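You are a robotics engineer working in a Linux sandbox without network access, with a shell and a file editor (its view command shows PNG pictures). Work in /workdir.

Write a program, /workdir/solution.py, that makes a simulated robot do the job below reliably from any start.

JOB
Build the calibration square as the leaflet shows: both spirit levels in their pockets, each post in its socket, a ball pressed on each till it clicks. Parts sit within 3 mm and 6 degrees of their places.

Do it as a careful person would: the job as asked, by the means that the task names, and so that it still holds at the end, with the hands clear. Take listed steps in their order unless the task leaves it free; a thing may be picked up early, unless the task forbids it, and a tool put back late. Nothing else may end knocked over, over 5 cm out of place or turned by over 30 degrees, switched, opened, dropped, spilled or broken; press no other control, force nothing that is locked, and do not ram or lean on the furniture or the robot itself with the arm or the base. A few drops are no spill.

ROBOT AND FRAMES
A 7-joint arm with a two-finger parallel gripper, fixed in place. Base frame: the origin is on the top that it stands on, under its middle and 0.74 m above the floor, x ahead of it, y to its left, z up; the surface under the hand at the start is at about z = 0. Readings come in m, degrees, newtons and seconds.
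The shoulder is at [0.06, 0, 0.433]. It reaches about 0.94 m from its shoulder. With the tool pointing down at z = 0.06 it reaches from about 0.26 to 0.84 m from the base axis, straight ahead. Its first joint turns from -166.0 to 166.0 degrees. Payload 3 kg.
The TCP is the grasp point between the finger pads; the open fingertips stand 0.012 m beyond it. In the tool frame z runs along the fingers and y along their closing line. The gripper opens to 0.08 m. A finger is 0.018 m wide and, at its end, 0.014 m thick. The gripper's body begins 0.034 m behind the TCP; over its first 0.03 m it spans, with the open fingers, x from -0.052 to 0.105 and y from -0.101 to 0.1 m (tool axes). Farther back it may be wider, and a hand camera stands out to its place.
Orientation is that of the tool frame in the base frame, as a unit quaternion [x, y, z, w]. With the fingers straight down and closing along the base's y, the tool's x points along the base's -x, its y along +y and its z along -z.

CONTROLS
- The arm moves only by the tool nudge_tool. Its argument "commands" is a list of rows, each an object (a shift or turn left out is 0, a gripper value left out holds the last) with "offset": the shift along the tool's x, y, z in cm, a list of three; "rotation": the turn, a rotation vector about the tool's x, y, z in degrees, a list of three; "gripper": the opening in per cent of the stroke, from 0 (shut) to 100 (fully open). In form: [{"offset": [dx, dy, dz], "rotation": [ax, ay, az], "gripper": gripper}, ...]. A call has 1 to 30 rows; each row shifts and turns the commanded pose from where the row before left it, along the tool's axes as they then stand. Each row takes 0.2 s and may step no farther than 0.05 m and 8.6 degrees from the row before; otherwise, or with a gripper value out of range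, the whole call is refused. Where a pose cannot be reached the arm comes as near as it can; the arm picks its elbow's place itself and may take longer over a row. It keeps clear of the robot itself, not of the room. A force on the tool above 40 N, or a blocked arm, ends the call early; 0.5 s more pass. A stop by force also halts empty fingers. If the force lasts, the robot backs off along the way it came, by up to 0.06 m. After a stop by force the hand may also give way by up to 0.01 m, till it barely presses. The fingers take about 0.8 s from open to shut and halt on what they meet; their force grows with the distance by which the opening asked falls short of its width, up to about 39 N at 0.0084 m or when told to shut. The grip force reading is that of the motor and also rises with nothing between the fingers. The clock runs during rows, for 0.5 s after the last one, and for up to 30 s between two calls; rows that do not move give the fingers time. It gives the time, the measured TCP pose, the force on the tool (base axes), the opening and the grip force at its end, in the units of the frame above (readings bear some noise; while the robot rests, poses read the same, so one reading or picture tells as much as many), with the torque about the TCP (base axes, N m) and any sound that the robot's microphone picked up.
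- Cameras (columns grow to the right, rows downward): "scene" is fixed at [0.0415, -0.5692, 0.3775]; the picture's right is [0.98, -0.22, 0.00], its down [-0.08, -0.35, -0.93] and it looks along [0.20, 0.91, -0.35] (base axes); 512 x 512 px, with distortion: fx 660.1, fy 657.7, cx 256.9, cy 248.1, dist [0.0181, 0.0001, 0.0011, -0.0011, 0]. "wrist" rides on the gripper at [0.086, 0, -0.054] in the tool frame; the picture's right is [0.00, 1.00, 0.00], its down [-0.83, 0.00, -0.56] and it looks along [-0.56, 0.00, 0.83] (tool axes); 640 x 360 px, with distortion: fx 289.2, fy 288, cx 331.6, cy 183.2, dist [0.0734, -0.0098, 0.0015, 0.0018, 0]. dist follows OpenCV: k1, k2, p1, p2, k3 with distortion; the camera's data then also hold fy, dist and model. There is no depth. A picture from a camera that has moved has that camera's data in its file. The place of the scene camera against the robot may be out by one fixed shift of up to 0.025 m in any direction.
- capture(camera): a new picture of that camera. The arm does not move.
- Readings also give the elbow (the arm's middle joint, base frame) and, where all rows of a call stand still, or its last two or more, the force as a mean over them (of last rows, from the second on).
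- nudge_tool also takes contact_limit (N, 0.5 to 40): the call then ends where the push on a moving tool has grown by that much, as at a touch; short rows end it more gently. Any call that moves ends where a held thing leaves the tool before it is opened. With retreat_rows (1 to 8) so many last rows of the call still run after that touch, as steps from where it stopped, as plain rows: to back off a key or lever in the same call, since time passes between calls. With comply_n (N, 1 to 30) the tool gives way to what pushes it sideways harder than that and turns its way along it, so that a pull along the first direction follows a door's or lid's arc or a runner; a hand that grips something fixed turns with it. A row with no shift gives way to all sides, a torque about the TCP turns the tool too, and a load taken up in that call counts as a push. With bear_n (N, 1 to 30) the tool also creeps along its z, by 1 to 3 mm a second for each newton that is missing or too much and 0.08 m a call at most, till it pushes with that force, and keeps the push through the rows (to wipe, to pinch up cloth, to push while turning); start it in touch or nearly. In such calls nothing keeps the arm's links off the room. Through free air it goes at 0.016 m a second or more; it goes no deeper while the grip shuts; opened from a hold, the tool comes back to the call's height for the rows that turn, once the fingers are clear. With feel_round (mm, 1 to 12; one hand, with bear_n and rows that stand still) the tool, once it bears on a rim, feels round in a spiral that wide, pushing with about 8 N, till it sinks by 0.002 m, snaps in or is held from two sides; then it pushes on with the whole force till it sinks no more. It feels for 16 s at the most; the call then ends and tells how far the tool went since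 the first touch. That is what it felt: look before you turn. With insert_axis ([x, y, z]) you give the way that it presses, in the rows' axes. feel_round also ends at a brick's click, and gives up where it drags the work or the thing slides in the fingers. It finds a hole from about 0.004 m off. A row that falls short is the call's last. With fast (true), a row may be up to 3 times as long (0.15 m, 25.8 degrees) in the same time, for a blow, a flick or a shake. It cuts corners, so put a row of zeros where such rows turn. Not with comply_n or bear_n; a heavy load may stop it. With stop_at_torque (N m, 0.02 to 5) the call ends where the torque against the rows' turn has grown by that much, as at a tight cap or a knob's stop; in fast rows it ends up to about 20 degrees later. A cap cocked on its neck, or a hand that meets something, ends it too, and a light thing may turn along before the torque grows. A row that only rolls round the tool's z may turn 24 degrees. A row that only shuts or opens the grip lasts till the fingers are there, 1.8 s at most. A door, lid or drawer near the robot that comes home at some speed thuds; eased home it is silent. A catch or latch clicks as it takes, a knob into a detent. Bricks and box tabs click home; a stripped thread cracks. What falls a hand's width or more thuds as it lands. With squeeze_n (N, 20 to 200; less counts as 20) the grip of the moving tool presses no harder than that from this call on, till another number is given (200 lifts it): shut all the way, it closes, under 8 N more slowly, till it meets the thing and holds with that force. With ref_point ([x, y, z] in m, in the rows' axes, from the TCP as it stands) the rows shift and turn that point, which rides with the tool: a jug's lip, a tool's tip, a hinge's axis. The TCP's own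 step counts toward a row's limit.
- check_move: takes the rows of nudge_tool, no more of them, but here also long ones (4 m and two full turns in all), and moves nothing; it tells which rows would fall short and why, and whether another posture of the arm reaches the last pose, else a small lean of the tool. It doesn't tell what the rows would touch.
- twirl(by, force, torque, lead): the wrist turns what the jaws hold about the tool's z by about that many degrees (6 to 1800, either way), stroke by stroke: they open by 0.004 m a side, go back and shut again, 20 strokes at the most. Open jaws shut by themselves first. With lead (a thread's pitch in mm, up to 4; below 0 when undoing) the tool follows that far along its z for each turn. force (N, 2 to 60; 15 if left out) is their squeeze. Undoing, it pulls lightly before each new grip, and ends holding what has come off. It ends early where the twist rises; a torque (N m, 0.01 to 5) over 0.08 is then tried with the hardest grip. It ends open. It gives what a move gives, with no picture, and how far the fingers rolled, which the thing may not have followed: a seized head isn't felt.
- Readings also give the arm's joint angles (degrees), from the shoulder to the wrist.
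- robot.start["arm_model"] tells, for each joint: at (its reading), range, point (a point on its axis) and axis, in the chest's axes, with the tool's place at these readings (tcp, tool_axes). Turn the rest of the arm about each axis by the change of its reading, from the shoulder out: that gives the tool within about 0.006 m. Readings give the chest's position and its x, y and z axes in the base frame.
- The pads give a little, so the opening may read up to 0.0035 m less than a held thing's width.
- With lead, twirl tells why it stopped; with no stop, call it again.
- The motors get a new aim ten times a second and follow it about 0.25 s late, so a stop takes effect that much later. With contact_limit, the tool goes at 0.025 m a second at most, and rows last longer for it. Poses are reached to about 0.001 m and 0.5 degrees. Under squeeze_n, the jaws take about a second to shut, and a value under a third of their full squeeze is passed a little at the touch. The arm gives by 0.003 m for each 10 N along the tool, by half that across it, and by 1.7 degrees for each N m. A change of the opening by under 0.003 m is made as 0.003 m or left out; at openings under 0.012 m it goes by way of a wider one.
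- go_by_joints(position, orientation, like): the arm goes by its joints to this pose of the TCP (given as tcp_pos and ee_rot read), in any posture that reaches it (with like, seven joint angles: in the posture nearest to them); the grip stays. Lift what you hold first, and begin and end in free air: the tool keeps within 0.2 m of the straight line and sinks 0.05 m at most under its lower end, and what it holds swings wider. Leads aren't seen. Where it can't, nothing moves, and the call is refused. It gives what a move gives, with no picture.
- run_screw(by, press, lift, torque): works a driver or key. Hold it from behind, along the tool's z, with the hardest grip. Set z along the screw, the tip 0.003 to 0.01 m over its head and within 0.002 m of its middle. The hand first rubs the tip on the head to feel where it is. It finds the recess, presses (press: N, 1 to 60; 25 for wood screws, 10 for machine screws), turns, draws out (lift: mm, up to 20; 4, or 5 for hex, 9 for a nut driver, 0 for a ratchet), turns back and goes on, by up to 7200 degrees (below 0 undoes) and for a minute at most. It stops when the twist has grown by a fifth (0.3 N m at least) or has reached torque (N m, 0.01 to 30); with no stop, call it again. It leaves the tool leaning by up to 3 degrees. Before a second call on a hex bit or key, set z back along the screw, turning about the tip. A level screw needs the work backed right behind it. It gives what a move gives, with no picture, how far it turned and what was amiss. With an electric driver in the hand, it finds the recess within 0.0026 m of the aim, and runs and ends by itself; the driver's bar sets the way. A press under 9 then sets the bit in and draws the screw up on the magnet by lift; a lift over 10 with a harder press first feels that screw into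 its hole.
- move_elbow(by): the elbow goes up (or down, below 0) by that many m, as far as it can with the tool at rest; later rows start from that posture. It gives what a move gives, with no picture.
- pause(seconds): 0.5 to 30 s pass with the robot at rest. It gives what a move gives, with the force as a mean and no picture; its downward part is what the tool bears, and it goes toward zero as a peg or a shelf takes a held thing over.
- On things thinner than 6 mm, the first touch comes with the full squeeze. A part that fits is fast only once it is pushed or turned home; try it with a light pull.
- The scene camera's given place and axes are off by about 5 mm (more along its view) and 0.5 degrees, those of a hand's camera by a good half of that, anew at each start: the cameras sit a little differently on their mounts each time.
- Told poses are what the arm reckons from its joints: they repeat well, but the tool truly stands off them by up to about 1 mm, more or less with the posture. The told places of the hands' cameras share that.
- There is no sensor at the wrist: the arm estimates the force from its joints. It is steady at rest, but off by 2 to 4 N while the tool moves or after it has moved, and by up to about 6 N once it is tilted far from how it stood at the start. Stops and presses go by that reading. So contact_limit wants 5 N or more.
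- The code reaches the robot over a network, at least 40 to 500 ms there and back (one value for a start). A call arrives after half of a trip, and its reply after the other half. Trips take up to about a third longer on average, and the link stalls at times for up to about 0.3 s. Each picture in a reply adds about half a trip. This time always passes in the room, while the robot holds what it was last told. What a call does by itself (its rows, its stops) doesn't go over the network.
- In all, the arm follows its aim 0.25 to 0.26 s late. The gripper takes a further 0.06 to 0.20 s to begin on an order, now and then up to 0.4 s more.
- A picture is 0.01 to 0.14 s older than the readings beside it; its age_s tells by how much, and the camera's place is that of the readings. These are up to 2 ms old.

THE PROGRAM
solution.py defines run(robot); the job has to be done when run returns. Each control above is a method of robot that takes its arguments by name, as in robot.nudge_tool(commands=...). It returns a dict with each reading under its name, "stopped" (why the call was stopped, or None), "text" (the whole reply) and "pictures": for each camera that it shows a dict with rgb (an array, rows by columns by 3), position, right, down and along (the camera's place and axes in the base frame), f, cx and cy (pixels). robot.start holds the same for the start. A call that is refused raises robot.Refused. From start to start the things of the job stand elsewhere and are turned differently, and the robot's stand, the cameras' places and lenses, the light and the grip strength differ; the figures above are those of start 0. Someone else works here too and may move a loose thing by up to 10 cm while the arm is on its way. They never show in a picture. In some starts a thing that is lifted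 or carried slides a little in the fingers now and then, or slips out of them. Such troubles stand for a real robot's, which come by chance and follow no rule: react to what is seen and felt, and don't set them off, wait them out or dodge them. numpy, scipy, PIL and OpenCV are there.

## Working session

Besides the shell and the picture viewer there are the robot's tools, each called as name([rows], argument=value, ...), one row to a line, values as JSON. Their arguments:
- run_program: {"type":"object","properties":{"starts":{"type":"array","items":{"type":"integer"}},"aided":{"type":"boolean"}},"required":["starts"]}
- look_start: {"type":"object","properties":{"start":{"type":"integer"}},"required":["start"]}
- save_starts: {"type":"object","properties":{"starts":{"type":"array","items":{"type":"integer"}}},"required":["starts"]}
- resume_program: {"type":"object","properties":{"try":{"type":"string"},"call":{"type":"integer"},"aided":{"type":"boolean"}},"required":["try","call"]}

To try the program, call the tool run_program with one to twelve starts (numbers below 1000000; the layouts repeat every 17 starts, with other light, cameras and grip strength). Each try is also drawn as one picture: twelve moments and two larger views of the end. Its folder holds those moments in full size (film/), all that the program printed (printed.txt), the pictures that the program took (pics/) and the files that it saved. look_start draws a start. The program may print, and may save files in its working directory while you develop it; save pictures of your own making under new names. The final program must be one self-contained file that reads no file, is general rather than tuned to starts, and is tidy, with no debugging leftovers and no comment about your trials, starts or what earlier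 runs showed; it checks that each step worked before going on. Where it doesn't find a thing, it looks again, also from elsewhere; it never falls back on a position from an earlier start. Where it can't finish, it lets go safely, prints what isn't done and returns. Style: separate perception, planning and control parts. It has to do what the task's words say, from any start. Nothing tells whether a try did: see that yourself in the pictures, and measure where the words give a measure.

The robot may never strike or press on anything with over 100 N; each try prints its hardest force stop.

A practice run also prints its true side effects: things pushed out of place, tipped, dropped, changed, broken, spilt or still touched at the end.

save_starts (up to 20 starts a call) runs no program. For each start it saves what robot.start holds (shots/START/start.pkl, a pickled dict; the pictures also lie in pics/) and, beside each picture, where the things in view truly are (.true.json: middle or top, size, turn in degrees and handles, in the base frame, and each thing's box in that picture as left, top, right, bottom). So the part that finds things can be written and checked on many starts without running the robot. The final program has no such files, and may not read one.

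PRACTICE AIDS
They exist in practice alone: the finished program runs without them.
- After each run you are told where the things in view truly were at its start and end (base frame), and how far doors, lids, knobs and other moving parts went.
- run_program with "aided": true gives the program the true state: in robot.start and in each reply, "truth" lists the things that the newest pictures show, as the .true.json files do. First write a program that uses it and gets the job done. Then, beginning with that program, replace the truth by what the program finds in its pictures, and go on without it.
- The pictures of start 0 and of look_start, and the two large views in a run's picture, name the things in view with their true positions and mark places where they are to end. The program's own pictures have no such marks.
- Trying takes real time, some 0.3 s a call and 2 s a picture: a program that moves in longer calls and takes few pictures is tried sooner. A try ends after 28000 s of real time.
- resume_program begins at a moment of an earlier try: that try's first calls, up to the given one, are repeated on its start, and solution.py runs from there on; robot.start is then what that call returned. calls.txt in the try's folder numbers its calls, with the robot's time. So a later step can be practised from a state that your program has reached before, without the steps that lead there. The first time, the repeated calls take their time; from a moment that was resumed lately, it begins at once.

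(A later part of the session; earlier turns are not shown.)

```bash
cd /workdir/dev; cat src/60_job.py
```

```text
# =============================================================================================
# The job
# =============================================================================================

class Job:
    """Looks the table over, fills the places in the leaflet's order, and checks the work."""

    LOOKS_A_ROUND, ROUNDS = 3, 6
    TRIES_A_PLACE = 15

    def __init__(self, robot):
        self.arm, self.world = Arm(robot), World()
        self.hand = Hand(self.arm, self.world)
        self.avoided = []
        self.tries = dict.fromkeys(self.world.places, 0)
        self.once_filled = set()

    @contextmanager
    def noting_setbacks(self, doing):
        try:
            yield
        except Setback as setback:
            print(f"{doing}: {setback}.")

    def survey(self):
        """Looks all round from high up, then from wherever that tells most."""
        views, tools = [self.arm.look()], panorama(self.arm.tool)
        self.arm.slide(shifted(self.arm.aim, (tools[0] - self.arm.aim)[:3, 3]), step=0.04)
        for tool, joints, reached in zip(tools, *solve_joints(np.array(tools))):
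            with self.noting_setbacks("Looking round"):
                if reached:
                    self.arm.follow([joints], tool)
                    views.append(self.arm.look())
        update_world(self.world, views, calibrate=True)
        self.search([], self.world.things, views)

    def search(self, hints, wanted, survey_views=None):
        """Looks from one new place after another, near the hints first, till the wanted things and those just lost are found."""
        world, arm, surveying = self.world, self.arm, survey_views is not None
        if world.hold is None and arm.opening < STROKE - 0.005:
            arm.grip(STROKE)
        views = survey_views or [arm.look().past(world.hold)]
        for done in range(self.ROUNDS):
            lost = [thing for thing in world.missing if thing in wanted or thing.last_seen is not None]
            if done > surveying and not lost:
                break
            where = hints + [thing.last_seen for thing in lost if thing.last_seen is not None]
            for lookout in plan_looks(world, views, where if done < self.ROUNDS // 2 else [], arm.joints, self.LOOKS_A_ROUND):
                with self.noting_setbacks("Looking round"):
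                    self.hand.travel(lookout.joints, lookout.tool)
                    views.append(self.hand.look())
            update_world(world, views, calibrate=surveying)
        for thing in world.things:
            thing.last_seen = None

    def open_places(self):
        """The places that are still to fill and whose holders stand ready, in their order."""
        return [place for place in self.world.places if place.occupant is None and place.ready and self.tries[place] < self.TRIES_A_PLACE]

    def work_at(self, place):
        """Brings a part to the place, or a step nearer to it."""
        world = self.world
        if world.hold is None:
            way = plan_pick(world, place, self.avoided)
            shove = plan_shove(world, place.parts[0], self.avoided) if way is None or way.cost > RISKY else None
            if shove is not None:
                self.attempt(self.hand.shove, shove)
                return self.search([], place.parts)
            if way is None:
                self.tries[place] += self.TRIES_A_PLACE // 3
                raise Setback("no part for it is in reach")
            self.attempt(self.hand.take, way)
        way = way_to_put(world, world.hold, place, self.avoided) if world.hold.part in place.parts else None
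        if way is not None:
            self.attempt(self.hand.put, way)
        else:
            self.set_down()
            self.search([self.arm.tool[:3, 3]], [])

    def set_down(self):
        way = way_to_stopover(self.world, self.world.hold, free_spots(self.world), self.avoided)
        if way is None:
            raise Setback("there is nowhere to put the part")
        self.attempt(self.hand.put, way)
        self.avoided.append((way.tool, Setback.blame))

    def attempt(self, step, way):
        """Takes a step along a way; a way that fails is shunned from then on."""
        try:
            step(way)
        except Setback as setback:
            self.avoided.append((way.tool, setback.blame))
            raise

    def build(self):
        """Fills the open places. One that was given up is tried again when another has been filled, for that may have made room."""
        while self.open_places():
            place = self.open_places()[0]
            self.tries[place] += 1
            try:
                self.work_at(place)
            except Setback as setback:
                print(f"At {place.name}: {setback}.")
                self.recover(place, setback)
            if place.occupant is not None and place not in self.once_filled:
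                self.once_filled.add(place)
                self.tries = {other: min(count, 2 * self.TRIES_A_PLACE // 3) for other, count in self.tries.items()}

    def recover(self, place, setback):
        """Backs off and, unless all is plain, looks how things stand."""
        spot = self.arm.tool[:3, 3]
        with self.noting_setbacks("Backing off"):
            self.hand.back_off()
            if isinstance(setback, Mismatch):
                return
            self.hand.rise()
        self.search([spot], place.parts + [place.holder])

    def let_go(self):
        """Sets down whatever is still in the hand, on a free spot if it can, and takes the hand away."""
        for put_away in (self.set_down, self.set_down, self.hand.put_straight_down):
            with self.noting_setbacks("Letting go"):
                self.hand.back_off()
                if self.world.hold is not None:
                    put_away()
                self.hand.rise()
                return

    def run(self):
        self.survey()
        while self.open_places():
            self.build()
            self.search([place.pose[:3, 3] for place in self.world.places if place.occupant and place.ready], [])
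        self.let_go()
        for place in self.world.places:
            if place.occupant is None or not place.ready:
                print(f"Not done: {place.name}.")


def run(robot):
    Job(robot).run()
```

```bash
cd /workdir/dev; cat u1.py; echo ------; cat u2.py; echo ------; cat u3.py; echo -----; cat o1.txt | head -50; echo ----; cat ur.py; echo ----; cat replay.py
```

```text
from ur import *
G=load(); globals().update({k:v for k,v in G.items() if k[0]!='_'})
P=Pics(G,'036_start228'); print(P.caps[:16]); print(open('/workdir/runs/036_start228/calls.txt').read().split('\n')[:32])
w=World(); V=[]
for n in (5,8,11):
    V+=[P(c) for c in P.caps[len(V):n]]
    update_world(w,V,calibrate=True); print(n,[None if b.pose is None else b.pose[:3,3] for b in w.balls], None if w.ball_board.pose is None else (w.ball_board.pose[:3,3],np.degrees(yaw_of(w.ball_board.pose))))
import pickle
b=min(w.balls,key=lambda b:np.linalg.norm(b.pose[:2,3]-(.429,-.056)))
print('in board',apply(inverse(w.ball_board.pose),b.pose[:3,3]))
vs=[]
for c,o in((295,.04),(298,.04),(300,.04)):
    vs.append(P(c,o)); f=track(w,b,vs); b.pose=f.pose; print(c,f.pose[:3,3],f.support,apply(inverse(w.ball_board.pose),b.pose[:3,3]))
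------
# fits of balls that a "borne" check would reject, against the truth
import sys,numpy as np
from replay import replay
np.set_printoptions(precision=3,suppress=True,linewidth=170)
for run in sys.argv[1:]:
    rows=[]
    def hook(G,R):
        f=G['fit_ball']
        def g(world,ball,views,guess):
            r=f(world,ball,views,guess); c=r.pose[:3,3]
            if r.support>.25:
                fl=world.floor_under(G['circle'](0.003,0,c[:2],8)); miss=np.abs(fl+G['BALL_HEIGHT']-c[2]).min()
                T=[np.array(t['centre']) for q in R.L[max(0,R.i-40):R.i+1] for t in q[2].get('truth') or [] if t['name']=='marker ball']
                t=min(T,key=lambda t:np.linalg.norm(t-c)) if T else np.ones(3)
                rows.append((R.i,r.support,miss,np.linalg.norm(t-c),c.copy(),t))
            return r
        G['fit_ball']=g
    try: replay(run,9999,hook,keep=False)
    except AssertionError as e: print(run,'diverged',e)
    true=[r for r in rows if r[3]<.007]
    print(run,len(rows),'fits,',len(true),'true; worst height miss of a true one %.4f'%max(r[2] for r in true),flush=True)
    for r in rows:
        if r[2]>.004 and (r[1]>.4 or r[3]<.007) or (r[1]>.4 and r[3]>.007): print('   call %d sup %.2f miss %.3f err %.3f'%r[:4],r[4],r[5],flush=True)
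------
# true in-hand shifts between pictures while carrying (no contact in between), in tool axes
import pickle,sys,glob,numpy as np
from scipy.spatial.transform import Rotation
np.set_printoptions(precision=1,suppress=True,linewidth=170)
out=[];n=0
for f in sorted(glob.glob('/workdir/runs/0[23]*/log.pkl')):
    run=f.split('/')[-2]
    if run<'023': continue
    L=pickle.load(open(f,'rb'))
    if not L[0][2].get('truth'): continue
    prev=None; w=.08
    for i,(nm,k,r) in enumerate(L):
        if 'tcp_pos' in r: tcp=np.array(r['tcp_pos']); R=Rotation.from_quat(r['ee_rot']).as_matrix(); w=r['grip_width']
        if nm=='nudge_tool':
            c=k['commands']
            if 'gripper' in c[0]: prev=None; shut=c[0]['gripper']==0
            elif k.get('contact_limit')==6. or 'bear_n' in k: prev=None
        if nm=='capture' and 0.008<w<.025 and shut:
            T=[t for t in r.get('truth') or [] if 'board' not in t['name'] and 'frame' not in t['name'] and np.linalg.norm(t['centre']-tcp)<(.04 if 'post' in t['name'] else .02)]
            if not T: prev=None; continue
            t=min(T,key=lambda t:np.linalg.norm(t['centre']-tcp)); o=1e3*(t['centre']-tcp)@R
            if prev is not None and prev[0]==t['name']:
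                n+=1
                if np.linalg.norm(o-prev[1])>2.2:
                    out.append((run,prev[2],i,t['name'],prev[1],o))
                    print(run[:3]+'_'+run[9:],prev[2],i,t['name'][:11].ljust(11),'from',prev[1],'by',o-prev[1],'down',-R[2].round(1),'tilt',prev[3],t['tilt'],flush=True)
            prev=(t['name'],o,i,t['tilt'])
print(n); pickle.dump(out,open('slides.pkl','wb'))
-----
023_42 39 49 spirit leve from [ 0.8  0.3 11.9] by [-0.5 -0.2  2.4] down [0.1 0.  1. ] tilt 0 1
023_5 848 855 marker ball from [-1.6  0.   6. ] by [0.8 0.8 3. ] down [-0.  0.  1.] tilt 0 1
025_59 235 243 green post  from [ 0.6  0.2 13.8] by [-2.3 -0.3 -0.4] down [-0.1 -0.   1. ] tilt 1 0
025_59 266 276 marker ball from [1.  1.3 5. ] by [-0.4 -1.7  2.7] down [-0.1  0.   1. ] tilt 0 0
025_59 276 279 marker ball from [ 0.6 -0.4  7.7] by [-0.3  0.1  3.2] down [-0.2  0.   1. ] tilt 0 1
025_59 443 452 blue post   from [-26.   -0.   29.1] by [ 1.9 -0.1  2. ] down [-0.9 -0.   0.5] tilt 90 4
025_61 99 109 red post    from [-2.3  0.2 17.6] by [-0.5 -0.4  2.7] down [-0.2  0.   1. ] tilt 0 1
025_63 333 349 marker ball from [2.2 1.6 6.5] by [ 1.2 -2.2 -0.3] down [-0.1 -0.   1. ] tilt 0 1
027_76 232 242 marker ball from [ 1.3 -0.8  5.3] by [-0.2  0.7  2.6] down [-0.1  0.   1. ] tilt 0 0
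027_81 133 137 yellow post from [-6.7  1.5 31.3] by [ 0.3 -2.8 -0. ] down [-0.2  0.   1. ] tilt 0 2
027_81 158 169 blue post   from [-5.5  1.5 34.8] by [ 0.8 -2.3 -0.5] down [-0.1  0.   1. ] tilt 1 0
028_68 290 298 red post    from [-2.1  0.2 18.2] by [-0.7  0.3  2.7] down [-0.2 -0.   1. ] tilt 1 1
028_89 135 142 yellow post from [-11.9  -0.4  36.2] by [1.7 0.9 1.7] down [-0.4  0.   0.9] tilt 1 2
028_89 327 343 marker ball from [-0.1 -0.2  6.7] by [ 0.4 -0.1  2.2] down [ 0.3 -0.   1. ] tilt 0 1
028_90 221 231 green post  from [-0.5  0.9 14.5] by [ 1.1 -2.1  0.4] down [-0. -0.  1.] tilt 0 0
028_93 428 438 marker ball from [-0.3  0.1  5.2] by [0.9 0.5 4.9] down [-0. -0.  1.] tilt 0 0
028_97 64 72 spirit leve from [-1.  -1.7 12. ] by [1.4 1.9 1. ] down [-0.1 -0.   1. ] tilt 0 1
031_102 239 247 red post    from [ 1.   1.7 11.8] by [-0.8 -2.2  0.4] down [-0.1  0.   1. ] tilt 1 0
031_102 304 315 blue post   from [ 0.5  1.7 34. ] by [ 0.5 -2.3  0.6] down [0. 0. 1.] tilt 1 0
032_107 347 358 marker ball from [-0.3 -0.   4.2] by [-8.6 -0.5  5. ] down [-0.1  0.   1. ] tilt 0 12
032_112 178 184 spirit leve from [ 0.4  0.3 12.1] by [ 0.4 -0.4  2.2] down [ 0.1 -0.   1. ] tilt 0 1
033_108 220 223 marker ball from [-0.5  0.2  5.8] by [ 0.4 -0.1  2.2] down [-0.2 -0.   1. ] tilt 1 1
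034_126 95 107 red post    from [-1.4  0.9 12.5] by [ 0.1 -1.5  2.9] down [-0.1  0.   1. ] tilt 0 1
034_133 263 272 marker ball from [ 2.1 -1.2  3.7] by [-0.3  2.7  0.4] down [-0. -0.  1.] tilt 0 1
3236
----
# views of an unaided run from its saved pictures
import glob,json,cv2,numpy as np
np.set_printoptions(precision=4,suppress=True,linewidth=170)
def load(src=None):
    s=open(src).read() if src else ''.join(open(f).read() for f in sorted(glob.glob('/workdir/dev/src/*.py')))
    G={'__name__':'__main__'}; exec(compile(s,'sol','exec'),G); return G
class Pics:
    def __init__(s,G,run):
        d=f'/workdir/runs/{run}'; s.cam=G['Camera']()
        s.caps=[int(l.split()[0]) for l in open(d+'/calls.txt') if 'capture' in l]
        p=sorted(glob.glob(d+'/pics/*_wrist.png')); s.p=p[len(p)-len(s.caps):]
    def __call__(s,c,opening=.08):
        p=s.p[s.caps.index(c)]; j=json.load(open(p[:-4]+'.json')); j['rgb']=cv2.imread(p)[...,::-1]
        return s.cam.view(j,opening)
----
# replay(run, upto): runs the try's own solution.py on its logged replies; returns the namespace, the Job, and all views by call
import pickle,cv2,numpy as np,re,sys,io,contextlib
class Stop(BaseException): pass
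class Rob:
    class Refused(Exception): pass
    def __init__(s,L,upto): s.L=L; s.i=0; s.upto=upto; s.start=s.dec(L[0][2])
    def dec(s,r):
        for p in r.get('pictures',{}).values():
            if p['rgb'].ndim<3: p['rgb']=cv2.imdecode(p['rgb'],1)
        return r
    def __getattr__(s,n):
        def call(**k):
            s.i+=1
            if s.i>s.upto or s.i>=len(s.L): raise Stop
            m,kk,r=s.L[s.i]
            assert m==n,(s.i,m,n)
            if 'refused' in r: raise s.Refused(r['refused'])
            return s.dec(r)
        return call
def replay(run,upto,hook=None,keep=True):
    src=open(f'/workdir/runs/{run}/solution.py').read().split('import pickle, time, traceback')[0]
    G={'__name__':'__main__'}; exec(compile(src,'sol','exec'),G)
    L=pickle.load(open(f'/workdir/runs/{run}/log.pkl','rb')); R=Rob(L,upto); V={}
    look=G['Arm'].look
    def lk(s):
        v=look(s)
        if keep: V[R.i]=v
        v.truth=L[R.i][2].get('truth'); return v
    G['Arm'].look=lk
    if hook: hook(G,R)
    J=G['Job'](R)
    try: J.run()
    except Stop: pass
    return G,J,V,L
```

```bash
cd /workdir/dev; cat src/20_views.py
```

```text
# =============================================================================================
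# Perception
# =============================================================================================

WHITE = 160.0
# The least and the most hue, in degrees, and saturation of each colour.
COLOURS = {"red": (-12, 20, 0.43, 1), "yellow": (36, 56, 0.56, 1), "lime": (58, 86, 0.17, 1), "green": (95, 160, 0.4, 1),
           "blue": (203, 235, 0.43, 1), "wood": (20, 44, 0.2, 0.58)}
SHADES = {
    "light": lambda r, g, b: (r + g + b) / 3,
    "dark": lambda r, g, b: -(r + g + b) / 3,
    "red": lambda r, g, b: r - 1.3 * g + 0.3 * b,
    "green": lambda r, g, b: g - np.maximum(r, b),
    "blue": lambda r, g, b: b - (r + g) / 2,
    "yellow": lambda r, g, b: np.maximum(np.minimum((r + g) / 2, 3 * r - 2.4 * g) - 1.5 * b, 0),
    "lime": lambda r, g, b: g - b,
    "wood": lambda r, g, b: r - b,
}
MOUNT_SPREAD = np.array([0.004] * 3 + [0.007] * 3)
EDGE_CONTRAST = 3.5

Fit = namedtuple("Fit", "pose support seen")


class Camera:
    """What the pictures tell of the wrist camera: its error on its mount, and the colour it gives to the table."""

    def __init__(self):
        self.mount = np.zeros(6)
        self.whites = []

    def view(self, picture, opening):
        rgb = picture["rgb"].astype(np.float32)
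        brightness = rgb.sum(2)
        self.whites.append(np.median(rgb[brightness >= np.percentile(brightness, 70)], axis=0))
        tint = np.median(self.whites / np.mean(self.whites, axis=1, keepdims=True), axis=0)
        return View(picture, rgb * (WHITE / tint / np.median(np.mean(self.whites, axis=1))), self.mount, opening)


class View:
    """One picture of the wrist camera, in colours that make the table a neutral grey."""

    def __init__(self, picture, rgb, mount, opening):
        self.rgb = rgb.astype(np.float32)
        self.told = np.eye(4)
        self.told[:3, :3] = np.column_stack([picture[axis] for axis in ("right", "down", "along")])
        self.told[:3, 3] = picture["position"]
        self.focal = np.array([picture["f"], picture.get("fy", picture["f"])])
        self.centre = np.array([picture["cx"], picture["cy"]])
        self.dist = np.asarray(picture.get("dist", np.zeros(5)), float)
        self.size = np.array(self.rgb.shape[1::-1])
        self.mount = mount
        self.tool = self.told @ inverse(CAMERA_IN_TOOL)
        self.fingers = finger_boxes(opening).at(self.tool)
        self.shades = {}

    @property
    def camera(self):
        return self.told @ pose(self.mount[:3], self.mount[3:])

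    @property
    def eye(self):
        return self.camera[:3, 3]

    def from_tool(self, tool):
        """What the camera would take in with the tool at another pose; it has no picture of its own."""
        view = copy(self)
        view.tool, view.told, view.fingers = tool, tool @ CAMERA_IN_TOOL, self.fingers.at(tool @ inverse(self.tool))
        return view

    def past(self, hold):
        """This view, with a held part counted among what hides the table."""
        view = copy(self)
        view.fingers = self.fingers + (hold.body.at(self.tool) if hold else Boxes())
        return view

    def project(self, points, camera=None):
        """The pixels of points; far outside the picture for those that the lens does not take in."""
        camera = self.camera if camera is None else camera
        local = (points - camera[:3, 3]) @ camera[:3, :3]
        depth = np.maximum(local[..., 2], 1e-3)
        x, y = np.clip(local[..., 0] / depth, -1.6, 1.6), np.clip(local[..., 1] / depth, -1.6, 1.6)
        k1, k2, p1, p2, k3 = self.dist
        r2 = x * x + y * y
        radial = 1 + r2 * (k1 + r2 * (k2 + r2 * k3))
        bent = np.stack([x * radial + 2 * p1 * x * y + p2 * (r2 + 2 * x * x),
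                         y * radial + p1 * (r2 + 2 * y * y) + 2 * p2 * x * y], axis=-1)
        return np.where(local[..., 2:] > 1e-3, bent * self.focal + self.centre, -1e3)

    def rays(self, pixels):
        matrix = np.array([[self.focal[0], 0, self.centre[0]], [0, self.focal[1], self.centre[1]], [0, 0, 1]])
        flat = cv2.undistortPoints(np.asarray(pixels, float).reshape(-1, 1, 2), matrix, self.dist).reshape(-1, 2)
        return unit(np.column_stack([flat, np.ones(len(flat))]) @ self.camera[:3, :3].T)

    def in_picture(self, pixels, border=3):
        return ((pixels > border) & (pixels < self.size - 1 - border)).all(-1)

    def sees(self, points, blockers=Boxes(), border=3):
        seen = self.in_picture(self.project(points), border)
        seen[seen] = ~(blockers + self.fingers.grown(0.0008)).hide(self.eye, points[seen])
        return seen

    def shade(self, name):
        """A grey picture in which things of the named kind are brighter than what surrounds them."""
        if name not in self.shades:
            self.shades[name] = SHADES[name](*np.moveaxis(self.rgb, 2, 0)).astype(np.float32)
        return self.shades[name]

    def mask(self, colour):
        """1 where the picture has the named colour, else 0."""
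        if ("mask", colour) not in self.shades:
            hue, saturation, value = cv2.split(cv2.cvtColor(cv2.GaussianBlur(self.rgb, (0, 0), 0.7), cv2.COLOR_RGB2HSV))
            first, last, palest, deepest = COLOURS[colour]
            match = ((hue - first) % 360 < last - first) & (saturation > palest) & (saturation <= deepest)
            self.shades["mask", colour] = (match & (value > 0.13 * WHITE)).astype(np.float32)
        return self.shades["mask", colour]


def best_fit(fits):
    return max(fits, key=lambda fit: fit.support)


def sample(image, pixels):
    """The image's values at these pixels, of any shape (..., 2)."""
    flat = pixels.reshape(-1, 2).astype(np.float32)
    padded = np.vstack([flat, np.zeros((-len(flat) % 1024 or 1024 * (not len(flat)), 2), np.float32)])
    values = cv2.remap(image, padded.reshape(-1, 1024, 2), None, cv2.INTER_LINEAR, borderMode=cv2.BORDER_REPLICATE)
    return values.reshape((-1,) + image.shape[2:])[:len(flat)].reshape(pixels.shape[:-1] + image.shape[2:])


def contour(view, points, T, spacing=2.0):
    """Points on the silhouette of a convex body at T, in the body's axes, and their outward normals in the picture."""
    local = apply(inverse(view.camera) @ T, points)
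    if local[:, 2].min() < 0.01:
        return np.zeros((0, 3)), np.zeros((0, 2))
    flat = local[:, :2] / local[:, 2:] * view.focal
    ring = cv2.convexHull(flat.astype(np.float32), returnPoints=False)[:, 0]
    ring = np.append(ring, ring[0])
    run = np.append(0, np.cumsum(np.linalg.norm(np.diff(flat[ring], axis=0), axis=1)))
    count = int(np.clip(run[-1] / spacing, 12, 160))
    stops = (np.arange(count) + 0.5) * run[-1] / count
    here, before, after = (np.column_stack([np.interp(stops + step, run, points[ring, k], period=run[-1]) for k in range(3)])
                           for step in (0, -0.7, 0.7))
    along = unit(view.project(apply(T, after)) - view.project(apply(T, before)))
    return here, np.column_stack([along[:, 1], -along[:, 0]])


def edge_offsets(view, shade, pixels, normals, reach):
    """How far along its normal each pixel lies from the best edge within `reach`, and that edge's contrast."""
    steps = np.arange(-reach - 1, reach + 1.01, 0.5)
    across = pixels[:, None] + steps[:, None] * normals[:, None]
    aside = normals[:, None, ::-1] * (0.7, -0.7)
    image = view.rgb if shade == "any" else view.shade(shade)
    profile = (sample(image, across - aside) + sample(image, across) + sample(image, across + aside)) / 3
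    fall = profile[:, :-3] - profile[:, 3:]
    fall = np.sqrt((fall ** 2).mean(2)) if shade == "any" else fall
    middles = steps[:-3] + 0.75
    peaks = (fall[:, 1:-1] >= fall[:, :-2]) & (fall[:, 1:-1] > fall[:, 2:])
    merit = np.where(peaks, fall[:, 1:-1], 0) / (1 + (middles[1:-1] / reach) ** 2)
    rows, best = np.arange(len(pixels)), merit.argmax(1) + 1
    left, top, right = fall[rows, best - 1], fall[rows, best], fall[rows, best + 1]
    fraction = np.clip(0.5 * (left - right) / np.minimum(left - 2 * top + right, -1e-6), -0.5, 0.5)
    return middles[best] + 0.5 * fraction, np.where(peaks[rows, best - 1], top, 0)


def visible_contours(view, outlines, T, blockers):
    """For each outline of a body at T: its shade, how many contour points it has, and those that show, with normals."""
    covered = []
    for outline in outlines:
        points, normals = contour(view, outline.points, T)
        pixels = view.project(apply(T, points))
        own = np.ones(len(points), bool)
        for corners, outward in covered:
            own &= ((pixels[:, None] - corners) * outward).sum(2).max(1) > 1.0
        if view.in_picture(pixels).any():
            covered.append((pixels, normals))
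        shown = own & view.sees(apply(T, points), blockers)
        yield outline.shade, own.sum(), points[shown], normals[shown]


def fit_outlines(views, outlines, start, spread, blockers=Boxes(), reaches=(6, 4, 2.5, 2, 2), calibrate=False, axes=np.eye(3)):
    """Moves a body from the pose `start` till its outlines lie on the edges in the views.

    `spread` tells how far it may well be from there: shifts along and turns about `axes`. With
    `calibrate` the camera's mount is fitted too. The support is the share of the visible outline
    that has an edge under it; `seen` is the share of the outline that is visible.
    """
    mount = views[0].mount
    scale = np.concatenate([spread, MOUNT_SPREAD if calibrate else np.zeros(6), [0.4]])
    state = np.concatenate([np.zeros(6), mount, [0.0]])
    free = np.flatnonzero(scale)

    def body(s):
        return displaced(start, np.concatenate([axes @ s[:3], axes @ s[3:6]]))

    def misses(s):
        T, error = body(s), pose(s[6:9], s[9:12])
        return np.concatenate([((view.project(apply(T, points), view.told @ error) - found) * normals).sum(1) + s[12]
                               for view, points, found, normals in edges])

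    support = seen = 0.0
    for reach in reaches:
        T, edges, contrasts, total = body(state), [], [], 0
        for view in views:
            rows = []
            for shade, count, points, normals in visible_contours(view, outlines, T, blockers):
                total += count
                if len(points):
                    pixels = view.project(apply(T, points))
                    offsets, contrast = edge_offsets(view, shade, pixels, normals, reach)
                    rows.append((points, pixels + offsets[:, None] * normals, normals))
                    contrasts.append(contrast)
            if rows:
                edges.append((view, *map(np.vstack, zip(*rows))))
        if sum(map(len, contrasts)) < 10:
            return Fit(start, 0.0, 0.0)
        contrast = np.concatenate(contrasts)
        trust = np.clip((contrast - EDGE_CONTRAST / 2) / (2 * EDGE_CONTRAST), 0, 1)
        for _ in range(3):
            miss = misses(state)
            slopes = np.column_stack([(misses(state + 1e-3 * scale[k] * np.eye(13)[k]) - miss) / 1e-3 for k in free])
            weight = trust / (1 + (miss / (reach / 4)) ** 2)
            normal = slopes.T @ (slopes * weight[:, None]) + np.eye(len(free))
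            state[free] -= scale[free] * np.linalg.solve(normal, slopes.T @ (weight * miss) + state[free] / scale[free])
            mount[:] = state[6:12]
        support = float(np.mean((np.abs(misses(state)) < 1.0) & (contrast > EDGE_CONTRAST)))
        seen = len(contrast) / total
    return Fit(body(state), support, seen)
```

```bash
cd /workdir/dev; cat up.py; cat /workdir/runs/032_start107/printed.txt | head -20; sed -n 345,385p /workdir/runs/032_start107/calls.txt | cut -c1-90 | awk '{printf "%s | ", $0} END{print ""}'; cat src/10_geometry.py | sed -n 1,400p | grep -n -i "ball" ; grep -n "BALL" src/*.py | head -50
```

```text
# up.py run call... : pictures of an unaided run (no log) by call number -> a.png ; prints tool positions
import sys,glob,json,cv2,numpy as np
run=sys.argv[1]; d=f'/workdir/runs/{run}'
caps=[int(l.split()[0]) for l in open(d+'/calls.txt') if 'capture' in l]
pics=sorted(glob.glob(d+'/pics/*_wrist.png')); print(len(caps),len(pics))
pics=pics[len(pics)-len(caps):]
ims=[]
for c in map(int,sys.argv[2:]):
    p=pics[caps.index(c)]; j=json.load(open(p[:-4]+'.json'))
    R=np.column_stack([j[k] for k in('right','down','along')]); 
    x=R@np.array([0,-.83,-.56]); z=R@np.array([0,-.56,.83]); tcp=np.array(j['position'])-.086*x+.054*z
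    print(c,np.round(tcp,3),'z',np.round(z,2))
    im=cv2.resize(cv2.imread(p),(480,270),interpolation=cv2.INTER_AREA); cv2.putText(im,str(c),(5,15),0,.5,(0,0,255),1); ims.append(im)
while len(ims)%3: ims.append(ims[0]*0)
cv2.imwrite('a.png',np.vstack([np.hstack(ims[i:i+3]) for i in range(0,len(ims),3)]))
At the level in the long arm: the spirit level is no longer where it was.
At the ball on the yellow post: the ball did not go in.
At the ball on the yellow post: the ball did not go in.
real 1093 s cpu 135 s calls 698
345 478.0 s nudge_tool | 346 480.0 s nudge_tool | 347 480.1 s capture | 348 481.9 s go_by_joints | 349 482.9 s go_by_joints | 350 483.9 s go_by_joints | 351 485.0 s go_by_joints | 352 485.9 s go_by_joints | 353 486.9 s go_by_joints | 354 488.0 s go_by_joints | 355 489.0 s go_by_joints | 356 490.0 s go_by_joints | 357 491.1 s go_by_joints | 358 491.1 s capture | 359 491.4 s check_move | 360 492.9 s nudge_tool | 361 493.0 s capture | 362 494.4 s nudge_tool | 363 494.5 s capture | 364 497.1 s nudge_tool | 365 498.3 s nudge_tool | 366 499.8 s nudge_tool | 367 501.2 s nudge_tool | 368 502.8 s nudge_tool | 369 503.9 s nudge_tool | 370 505.5 s nudge_tool | 371 506.7 s nudge_tool | 372 508.3 s nudge_tool | 373 509.7 s nudge_tool | 374 511.3 s nudge_tool | 375 512.7 s nudge_tool | 376 514.3 s nudge_tool | 377 515.7 s nudge_tool | 378 517.2 s nudge_tool | 379 518.6 s nudge_tool | 380 520.2 s nudge_tool | 381 521.8 s nudge_tool | 382 523.4 s nudge_tool | 383 525.0 s nudge_tool | 384 526.6 s nudge_tool | 385 528.6 s nudge_tool | 
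1:"""Builds the calibration square: two spirit levels, four posts, four marker balls.
291:POST_BOARD_TOP, BALL_BOARD_TOP = 0.02, 0.012
323:# A post's origin is on its lower shoulder, a level's and a ball's in the middle; z is up when they are seated.
327:BALL_RADIUS, BALL_HEIGHT, COLLAR_RADIUS, COLLAR_ROOT = 0.0095, 0.0105, 0.0055, 0.0077
340:def make_ball():
341:    outlines = [Outline(BALL_RADIUS * directions(900), "any"), Outline(rod(COLLAR_RADIUS, -BALL_HEIGHT, -COLLAR_ROOT), "dark")]
342:    return Thing("ball", "ball", "grey", outlines, cylinder_boxes(0.009, -0.0095, 0.0095))
358:        return 2 * BALL_RADIUS
397:        self.ball_board = make_board("ball board", 0.02, BALL_BOARD_TOP, 0.006)
400:        self.balls = [make_ball() for _ in SOCKETS]
src/10_geometry.py:291:POST_BOARD_TOP, BALL_BOARD_TOP = 0.02, 0.012
src/10_geometry.py:327:BALL_RADIUS, BALL_HEIGHT, COLLAR_RADIUS, COLLAR_ROOT = 0.0095, 0.0105, 0.0055, 0.0077
src/10_geometry.py:341:    outlines = [Outline(BALL_RADIUS * directions(900), "any"), Outline(rod(COLLAR_RADIUS, -BALL_HEIGHT, -COLLAR_ROOT), "dark")]
src/10_geometry.py:358:        return 2 * BALL_RADIUS
src/10_geometry.py:397:        self.ball_board = make_board("ball board", 0.02, BALL_BOARD_TOP, 0.006)
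src/10_geometry.py:413:        return places + [Place(f"the ball on the {colour} post", self.balls, self.posts[colour], pose((length + BALL_HEIGHT) * UP), PIN)
src/10_geometry.py:437:        for thing, top in ((self.ball_board, BALL_BOARD_TOP), (self.post_board, POST_BOARD_TOP), (self.frame, BAR_TOP)):
src/32_parts.py:4:BALL_LIKE = 0.4
src/32_parts.py:148:    ring = np.exp(-((np.abs(offset) - BALL_RADIUS - 0.0005) / 0.002) ** 2)
src/32_parts.py:151:                                (world.ball_board, 0.12, BALL_BOARD_TOP), (world.post_board, 0.12, POST_BOARD_TOP)):
src/32_parts.py:153:            grid = ground_grid(place.pose[:3, 3], reach, cell, floor + BALL_HEIGHT)
src/32_parts.py:158:            borne = (floor == 0) | (place.body.at(place.pose).distance(points) < BALL_HEIGHT + 0.0005)
src/32_parts.py:178:    to_floor = across - ray * (across[..., 2:] + BALL_HEIGHT / BALL_RADIUS) / np.minimum(ray[..., 2:], -0.1)
src/32_parts.py:181:    points = centres[:, None] + BALL_RADIUS * across
src/32_parts.py:187:    behind = centres[middle] + 0.9 * BALL_RADIUS * to_floor[middle]
src/32_parts.py:199:    ring = circle(BALL_RADIUS, 0, count=64)
src/32_parts.py:212:    return np.abs(floors + BALL_HEIGHT - centre[2]).min() < 0.005
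src/32_parts.py:235:    ends = (-BALL_HEIGHT - along) / slant, (-COLLAR_ROOT - along) / slant
src/32_parts.py:239:    ball = np.where(off < BALL_RADIUS ** 2, -np.sqrt(np.abs(BALL_RADIUS ** 2 - off)), np.inf)
src/32_parts.py:249:    shown = view.sees(points, occluders(world, ball)) & ((off.ravel() < BALL_RADIUS) | ~before_dark)
src/32_parts.py:252:    black = (off < BALL_RADIUS) * 3 * (0.5 - light / max(np.percentile(light[off < 0.008], 70), 1))
src/32_parts.py:267:    among_pins = centre[2] > BALL_BOARD_TOP + BALL_HEIGHT / 2
src/32_parts.py:294:    inside = fit.pose[:3, 3] + 0.7 * BALL_RADIUS * directions(80)
src/32_parts.py:337:        if wanted and vacant and fit.support > BALL_LIKE:
src/34_tracking.py:21:    if fit.support < {"ball": BALL_LIKE, "level": 0.6, "post": 0.5}.get(thing.kind, 0.4):
src/44_grasping.py:67:    lying = floor < BALL_BOARD_TOP / 2 and (part.kind == "ball" or abs(part.pose[2, 0 if part.kind == "level" else 2]) < 0.1)
```

```bash
cd /workdir/dev; cat src/44_grasping.py
```

```text
# ----- How to take a part and put it down -----

TILTS = np.radians([0, 8, -8, 15, -15, 20, -20, 25, -25, 30, -30, 36, 42, 47])
STEEPEST_PUT = np.radians(68)
MISFITS = {"level": [(skew, 0) for skew in np.radians([0, -14, 14, -26, 26])],
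           "post": [(skew, 0) for skew in np.radians([0, -15, 15, -30, 30, -45, 45, -61, 61])],
           "ball": [(0, aside) for aside in (0, -0.012, 0.012, -0.024, 0.024)]}
TIP_ROOMS = {"level": (0.002, 0.0052, 0.0085), "post": (0.002,), "ball": (0.002,)}
JAW_ROOM, TIGHT_JAW_ROOM = 0.004, 0.002
ENTRY_ROOM, ROOM_TO_GRIP = 0.008, 0.035
HOVER = 0.11
LEVEL_DROPS, HIGHEST_DROP = (0.0025, 0.004), 0.012
BATCHES = (0, 0.5, 1.2, 2.5, 4, 99)
RISKY, AWKWARD = 5.0, 7.5

# A tool pose at which the fingers shut on a part or let it go, the part's pose between them, and how far they open.
Grasp = namedtuple("Grasp", "tool seat opening doubt")


@dataclass
class Approach:
    """The tool's way to a grasp: from its hover, down along `rise`, and last straight down by `lift`. A shove goes on by `stroke`."""
    cost: float
    tool: np.ndarray
    opening: float
    hold: Hold
    lift: float
    rise: np.ndarray
    joints: np.ndarray
    place: Place = None
    stroke: np.ndarray = None

    def stop(self, share):
        """The tool's pose on that way: 0 is just clear of the grasp, 1 is the hover."""
        return shifted(self.tool, self.lift * UP + share * self.rise)


def fingertip_depth(tilt):
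    """How far the fingers reach below the TCP."""
    return FINGERTIP * np.cos(tilt) + 0.009 * abs(np.sin(tilt))


def grip_lines(part):
    """Where a part can be gripped: a point, the heading of the closing line, and how much less sure that is than the best."""
    T, all_round = part.pose, np.radians(np.arange(0, 180, 15))
    headings = np.arctan2(T[1, :3], T[0, :3])

    def sidelong(point, heading, doubt):
        return [(point + aside * flat_pose(0, 0, 0, heading)[:3, 1], heading, doubt + 2.5 * bool(aside)) for aside in (0, -0.0045, 0.0045)]

    if part.kind == "ball":
        return sum((sidelong(T[:3, 3], headings[2] + turn, 2 * abs(np.cos(turn) * np.sin(lean_of(T)))) for turn in all_round), [])
    if part.kind == "level":
        lines = [(apply(T, x * EX), headings[k], (x / 0.013) ** 2) for k in (1, 2) if abs(T[2, k]) < 0.45 for x in (0, -0.007, 0.007, -0.013, 0.013)]
        return lines + (sidelong(T[:3, 3], headings[0], 1.0) if abs(T[2, 0]) < 0.45 else [])
    length = POST_LENGTH[part.colour]
    near_top = [(length - 0.014, 0.0), (length - 0.006, 0.3), (length, 1.0)]
    if abs(T[2, 2]) > 0.99:
        return [(apply(T, z * UP), heading, doubt) for heading in all_round for z, doubt in near_top]
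    lines = [(apply(T, z * UP), headings[2] + np.pi / 2, doubt) for z, doubt in near_top + [(z, 1.0) for z in np.arange(0, length - 0.02, 0.012)]]
    return lines + (sidelong(apply(T, (length + PIN - SPIGOT) / 2 * UP), headings[2], 3.0) if abs(T[2, 2]) < 0.1 else [])


def grasps(part):
    """The ways to grip a part with the fingertips just off what it lies on. A part on the table may be gripped askew or off centre; it slides into line."""
    floor = part.bottom_at(part.pose)
    lying = floor < BALL_BOARD_TOP / 2 and (part.kind == "ball" or abs(part.pose[2, 0 if part.kind == "level" else 2]) < 0.1)
    options = product(grip_lines(part), (-1, 1), TILTS, MISFITS[part.kind] if lying else [(0, 0)], TIP_ROOMS[part.kind])
    for (point, heading, doubt), side, tilt, (skew, aside), keep in options:
        tool = tool_pose(point, heading + skew + side * np.pi / 2, tilt) @ pose(aside * EY)
        above = max(0.0, floor + keep + fingertip_depth(tilt) - point[2])
        tool = shifted(tool, above * UP - min(above, 0.006) * tool[:3, 2] * (1, 1, 0))
        seat = pose(point + aside * tool[:3, 1], skew * UP) @ shifted(part.pose, -point)
        width = Hold(part, inverse(tool) @ seat).width / np.cos(skew) + 0.022 * abs(np.tan(skew)) + 2 * abs(aside)
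        if width + 2 * JAW_ROOM < STROKE:
            yield Grasp(tool, seat, width + 2 * JAW_ROOM, doubt + 6 * abs(skew) + 3 * (keep > 0.006) + 5 * bool(aside))
            if not skew:
                yield Grasp(tool, seat, width + 2 * TIGHT_JAW_ROOM, doubt + 1.5 + 3 * (keep > 0.006) + 5 * bool(aside))


def slant_cost(tools):
    """Grows as the fingers leave the vertical, the more so with the camera low or with one finger low."""
    ahead, aside = np.arcsin(np.clip(tools[..., 2, 0], -1, 1)), np.arcsin(np.clip(tools[..., 2, 1], -1, 1))
    return (ahead / np.radians(np.where(ahead > 0, 34, 25))) ** 2 + (aside / np.radians(15)) ** 2


def crowding(boxes, paths, solids, least, enough):
    """A cost for each path of poses that grows as the boxes on it near a solid; without end under `least`."""
    moving = boxes.at(paths.reshape(-1, 4, 4))
    gaps = np.array([lowest(moving) * enough / 0.002] + [clearance(moving, solid) for solid in solids])
    gaps = gaps.reshape(len(gaps), *paths.shape[:2]).min(2)
    too_near = (gaps < least).any(0) | (lowest(moving).reshape(paths.shape[:2]).min(1) < least)
    return np.where(too_near, np.inf, (np.maximum(0, 1 - gaps / enough) ** 2).sum(0))


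def postures_along(paths):
    """The joints at some poses of each path, as the arm takes them on its way back from the last; and whether it reaches them all."""
    postures, reached = [], True
    for mark in np.unique([0, paths.shape[1] * 2 // 3, paths.shape[1] - 1])[::-1]:
        joints, there = solve_joints(paths[:, mark], postures[-1] if postures else None)
        reached = reached & there & (np.abs(joints - (postures or [joints])[-1]).max(1) < 0.7)
        postures.append(joints)
    return np.stack(postures, axis=1), reached


def rate_paths(world, part, tools, seats, shifts, opening):
    """The cost of carrying each tool pose, and the part at its seat there, through its shifts; and the joints at the last."""
    solids = [STAND, world.wall] + [thing.body.at(thing.pose) for thing in world.things if thing.pose is not None and thing is not part]
    paths, carried = (shifted(np.repeat(poses[:, None], shifts.shape[1], 1), shifts) for poses in (tools, seats))
    joints, reached = postures_along(paths)
    costs = np.where(reached, posture_cost(joints).max(1), np.inf)

    def arm_crowding(k):
        gaps = arm_clearance(joints[k].reshape(-1, 7), world.solids(part)).reshape(k.sum(), -1).min(1)
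        return np.where(gaps < 0.012, np.inf, 5 * (1 - gaps / ROOMY) ** 2)

    checks = [lambda k: 2.0 * crowding(PALM, paths[k], solids, 0.003, 0.025),
              lambda k: 1.5 * crowding(finger_boxes(opening), paths[k], solids, 0.0005, 0.008), arm_crowding]
    if shifts.shape[1] > 3:
        checks.append(lambda k: crowding(part.body, carried[k, 3:], solids, 0.0, 0.008))
    for check in checks:
        free = np.isfinite(costs)
        if free.any():
            costs[free] += check(free)
    return costs, joints[:, 0]


def approaches(world, part, options, lift, avoided):
    """The free ways to these grasps, the cheapest first: back along the fingers, straight up, or up toward mid reach."""
    tools, seats, openings, doubts = map(np.array, zip(*options))
    costs = doubts + slant_cost(tools)
    costs += occluders(world, part).hide(apply(seats[0], part.body.poses[0, :3, 3]), (tools @ CAMERA_IN_TOOL)[:, :3, 3] + 0.03 * UP)
    for failed, blame in avoided:
        unlike = np.linalg.norm((tools - failed)[:, :3] * (1, 1, 1, 12), axis=(1, 2))
        costs += np.where(unlike < 0.2, blame, min(blame, 2.0) * (unlike < 0.5))
    chances = 0 if part.kind == "ball" and lean_of(seats[0]) > np.radians(45) else Hold.chances
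    out = (tools[:, :3, 3] - SHOULDER) * (1, 1, 0)
    rises = (-tools[:, :3, 2], np.tile(UP, (len(tools), 1)), unit(UP + 0.6 * unit(0.5 * unit(out) - out)))
    shares, ways = np.array([0, 0, 0, 0.15, 0.3, 0.5, 0.75, 1])[:, None], []
    for opening in np.unique(openings.round(3)):
        k = np.flatnonzero(openings.round(3) == opening)
        k = k[np.isfinite(rate_paths(world, part, tools[k], seats[k], np.zeros((len(k), 1, 3)), opening)[0])]
        for extra, rise in zip((0.0, 0.2, 0.4), rises) if len(k) else ():
            shifts = np.array([0, 0.5, 1, 1, 1, 1, 1, 1])[:, None] * lift * UP + shares * HOVER * rise[k, None]
            path_costs, joints = rate_paths(world, part, tools[k], seats[k], shifts, opening)
            ways += [Approach(costs[i] + cost + extra, tools[i], opening, Hold(part, inverse(tools[i]) @ seats[i], chances), lift, HOVER * rise[i], posture)
                     for i, cost, posture in zip(k, path_costs, joints) if np.isfinite(costs[i] + cost)]
    return sorted(ways, key=lambda way: way.cost)


def lowered(world, way, hand):
    """The way with its hover no higher than the hand needs to get free, so that a part that slips does not fall far."""
    shares = np.array([0.35, 0.55, 0.75])
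    hovers = np.array([way.stop(share) for share in shares])
    joints, reached = solve_joints(hovers, way.joints)
    gaps = np.min([clearance(hand.at(shifted(hovers, rise * UP)), obstacles(world) + STAND) for rise in (0, 0.04, 0.08)], axis=0)
    roomy = np.flatnonzero(reached & (gaps > 0.012))
    return replace(way, rise=shares[roomy[0]] * way.rise, joints=joints[roomy[0]]) if len(roomy) else way


def ways_to_take(world, part, avoided):
    """Yields ever less likely ways to take a part, in batches, each with the least that the batch can cost."""
    options = list(grasps(part))
    if options:
        tools, seats, _, doubts = map(np.array, zip(*options))
        least, gaps = doubts + slant_cost(tools), clearance(part.body.at(np.array([part.pose, *seats])), STAND + world.solids(part))
        least[(clearance(PALM.at(tools), part.body.at(part.pose)) < 0.004) | (gaps[1:] < min(gaps[0], 0.002) - 0.0005)] = np.inf
        in_hole = part.kind == "post" and lean_of(part.pose) < np.radians(20)
        lift = ENTRY_ROOM + (SPIGOT if in_hole else PIN if part.pose[2, 3] > BAR_TOP + 0.006 else 0)
        for low, high in zip(BATCHES, BATCHES[1:]):
            batch = [grasp for grasp, cost in zip(options, least) if low <= cost < high]
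            yield approaches(world, part, batch, lift, avoided) if batch else []


def righting_costs(world, part, seats):
    """For each pose of a toppled part, how hard it is to grip it at the slants from which it can be set upright."""
    costs, shifts = [], np.tile(np.outer((0, HOVER / 2, HOVER), UP), (len(seats), 1, 1))
    tops = [apply(seat, POST_LENGTH.get(part.colour, 0) * UP) * (1, 1, 0) + 1.5 * FINGERTIP * UP for seat in seats]
    for turn, tilt in ((np.pi, TILTS.max()), (0, TILTS.min())):
        tools = np.array([tool_pose(top, np.arctan2(seat[1, 2], seat[0, 2]) + turn, tilt) for top, seat in zip(tops, seats)])
        costs.append(np.minimum(rate_paths(world, part, tools, np.array(seats), shifts, STROKE / 2)[0], 6.0))
    return np.mean(costs, axis=0)


def way_to_put(world, hold, place, avoided, limit=np.inf):
    """The cheapest way to bring a held part into a place, if there is one that costs less than `limit`.

    A level is let go a little over its pocket's floor, so that the fingers stay off the rim.
    """
    tool = place.pose @ inverse(hold.offset)
    if (place.parts and hold.chances <= 0) or -tool[2, 2] < np.cos(STEEPEST_PUT) or slant_cost(tool) >= limit:
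        return None
    pocket = hold.part.kind == "level" and place.holder is not None
    drops, yaws = (LEVEL_DROPS, (0, 180)) if pocket else ((0,), range(0, 360, 15))
    seats = [displaced(place.pose, np.append(drop * UP, np.radians(yaw) * UP)) for drop in drops for yaw in yaws]
    if lean_of(place.pose) > np.radians(45):
        doubts = righting_costs(world, hold.part, seats)
    else:
        doubts = np.repeat(np.arange(len(drops)), len(yaws))
    options = [Grasp(seat @ inverse(hold.offset), seat, hold.width + 2 * TIGHT_JAW_ROOM + 0.003, doubt) for seat, doubt in zip(seats, doubts)]
    ways = approaches(world, hold.part, options, ENTRY_ROOM + place.depth, avoided)
    return replace(ways[0], place=place) if ways and ways[0].cost < limit else None


def free_spots(world, count=3):
    """Roomy places among the things on the table, at a good reach."""
    known = np.array([thing.middle[:2] for thing in world.things if thing.pose is not None] + [(0, 0)], np.float32)
    points = ground_grid(world.frame.pose[:3, 3], 0.5, 0.02, 0.0).reshape(-1, 3)
    points = points[[cv2.pointPolygonTest(cv2.convexHull(known), tuple(point[:2]), False) > 0 for point in points]]
    merit = (np.minimum(world.solids().distance(points), 0.09) + 0.5 * np.minimum(world.tall_solids().distance(points + 0.1 * UP), 0.2)
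             - 0.2 * np.abs(np.linalg.norm((points - SHOULDER)[:, :2], axis=1) - 0.55))
    spots = []
    while len(points) and len(spots) < count:
        spots.append(points[merit.argmax()])
        apart = np.linalg.norm(points - spots[-1], axis=1) > 0.08
        points, merit = points[apart], merit[apart]
    return spots


def settling(part, T):
    """The lean at which a part comes to rest when it is let go on the table in the pose T, and how far it turns on the way."""
    lean = lean_of(T)
    if part.kind == "level":
        return np.round(lean / (np.pi / 2)) * np.pi / 2, np.arccos(min(1.0, np.abs(T[2, 1:3]).max()))
    rest = np.pi / 2 if part.kind == "post" else 0.0 if lean < np.radians(20) else max(lean, np.radians(80))
    return rest, abs(rest - lean)


def stopovers(world, hold, spots):
    """Places where a held part can be set down to be gripped anew, each with the cost of what is then left to do."""
    part, options = hold.part, []
    if part.kind == "post" and world.post_board.pose is not None:
        holes = [Place("a hole of the board", [], world.post_board, pose((x, 0, POST_BOARD_TOP)), SPIGOT) for x in BOARD_STATIONS]
        options += [(0.0, hole) for hole in holes if world.solids(world.post_board, part).distance(hole.pose[None, :3, 3])[0] > 0.01]
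    for tilt in TILTS:
        T = tool_pose((0, 0, 0), 0, tilt) @ hold.offset
        drop = max(0.0, fingertip_depth(tilt) + part.bottom_at(T) + 0.001)
        T = shifted(T, (0.001 + drop - part.bottom_at(T)) * UP - T[:3, 3] * (1, 1, 0))
        rest, topple = settling(part, T)
        if drop < HIGHEST_DROP and (part.kind == "ball" or topple < np.radians(25)):
            left_to_do = 20 * rest + 10 * topple + (drop / 0.004) ** 2
            options += [(left_to_do, Place("a free spot on the table", [], None, shifted(T, spot), 0.0)) for spot in spots]
    return sorted(options, key=lambda option: option[0])


def way_to_stopover(world, hold, spots, avoided, limit=np.inf):
    """The cheapest way to set a held part down, if there is one that costs less than `limit`."""
    best = None
    for left_to_do, place in stopovers(world, hold, spots):
        way = way_to_put(world, hold, place, avoided, limit - left_to_do)
        if way is not None:
            best = replace(way, cost=way.cost + left_to_do)
            limit = best.cost
    return best


def plan_pick(world, place, avoided):
    """The way to take a part that brings it to the place at the least cost; to a stopover if none leads there with ease."""
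    loose = [part for part in place.parts if part.pose is not None and part.place is None]
    best, least, distinct = None, np.inf, {}

    def weigh(ways, onward):
        nonlocal best, least
        for way in ways:
            put = onward(way.hold, least - way.cost) if way.cost < least else None
            if put is not None:
                best, least = way, way.cost + put.cost

    for bound, batches in zip(BATCHES[1:], zip_longest(*(ways_to_take(world, part, avoided) for part in loose), fillvalue=[])):
        fresh = {}
        for way in sorted(sum(batches, []), key=lambda way: way.cost):
            key = tuple(np.round(np.append(way.hold.offset[:3, 3] / 0.001, way.hold.offset[:3, 2] / 0.04)))
            if key not in distinct or way.cost < distinct[key].cost:
                distinct[key] = fresh[key] = way
        weigh(fresh.values(), lambda hold, limit: way_to_put(world, hold, place, avoided, limit))
        if least < bound + 1:
            break
    if best is None or best.cost > AWKWARD:
        spots, least = free_spots(world), np.inf
        easier = [way for way in distinct.values() if best is None or way.cost < best.cost - RISKY]
        hopeful = sorted(easier, key=lambda way: way.cost + min((left for left, _ in stopovers(world, way.hold, spots)), default=np.inf))
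        weigh(hopeful, lambda hold, limit: way_to_stopover(world, hold, spots, avoided, limit - 1))
    return best


def shoves_from(world, post, back, front, avoided):
    """The ways to set the shut fingers behind one end of a lying post and push till its other end has room round it."""
    ahead = unit((front - back) * (1, 1, 0))
    path = front + np.arange(0, 0.14, 0.005)[:, None] * ahead
    room, reach = (STAND + world.solids(post)).distance(path), np.linalg.norm((path - SHOULDER)[:, :2], axis=1)
    good = (room > ROOM_TO_GRIP) & (np.minimum.accumulate(room) > 0.002) & (reach < 0.8)
    if not good.any():
        return []
    stroke, heading, options = path[good.argmax()] - front + 0.015 * ahead, np.arctan2(ahead[1], ahead[0]), []
    for turn, tilt, aside in product(np.radians([0, 90, 180, 270]), TILTS[:7], (0, -0.004, 0.004, -0.007, 0.007)):
        tips = back * (1, 1, 0) - 0.02 * ahead + aside * np.cross(UP, ahead) + (0.002 + 0.009 * abs(np.sin(tilt))) * UP
        options.append(Grasp(tool_pose(tips, heading + turn, tilt) @ pose(-FINGERTIP * UP), post.pose, 0.0, 100 * abs(aside)))
    ways, shifts = approaches(world, post, options, ENTRY_ROOM, avoided), np.outer((0, 0.5, 1), stroke)[None]
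    return [replace(way, stroke=stroke, cost=way.cost + 10 * np.linalg.norm(stroke) + rate_paths(world, post, way.tool[None], post.pose[None], shifts, 0.0)[0][0])
            for way in ways]


def plan_shove(world, part, avoided):
    """The cheapest way to free a post that lies too close along something to be gripped; None for any other part."""
    if part.kind != "post" or part.pose is None or lean_of(part.pose) < np.radians(80):
        return None
    ends = apply(part.pose, np.outer((-SPIGOT, POST_LENGTH[part.colour] + PIN), UP))
    if (STAND + world.solids(part)).distance(ends).max() > ROOM_TO_GRIP:
        return None
    ways = shoves_from(world, part, *ends, avoided) + shoves_from(world, part, *ends[::-1], avoided)
    return min((way for way in ways if np.isfinite(way.cost)), key=lambda way: way.cost, default=None)
```

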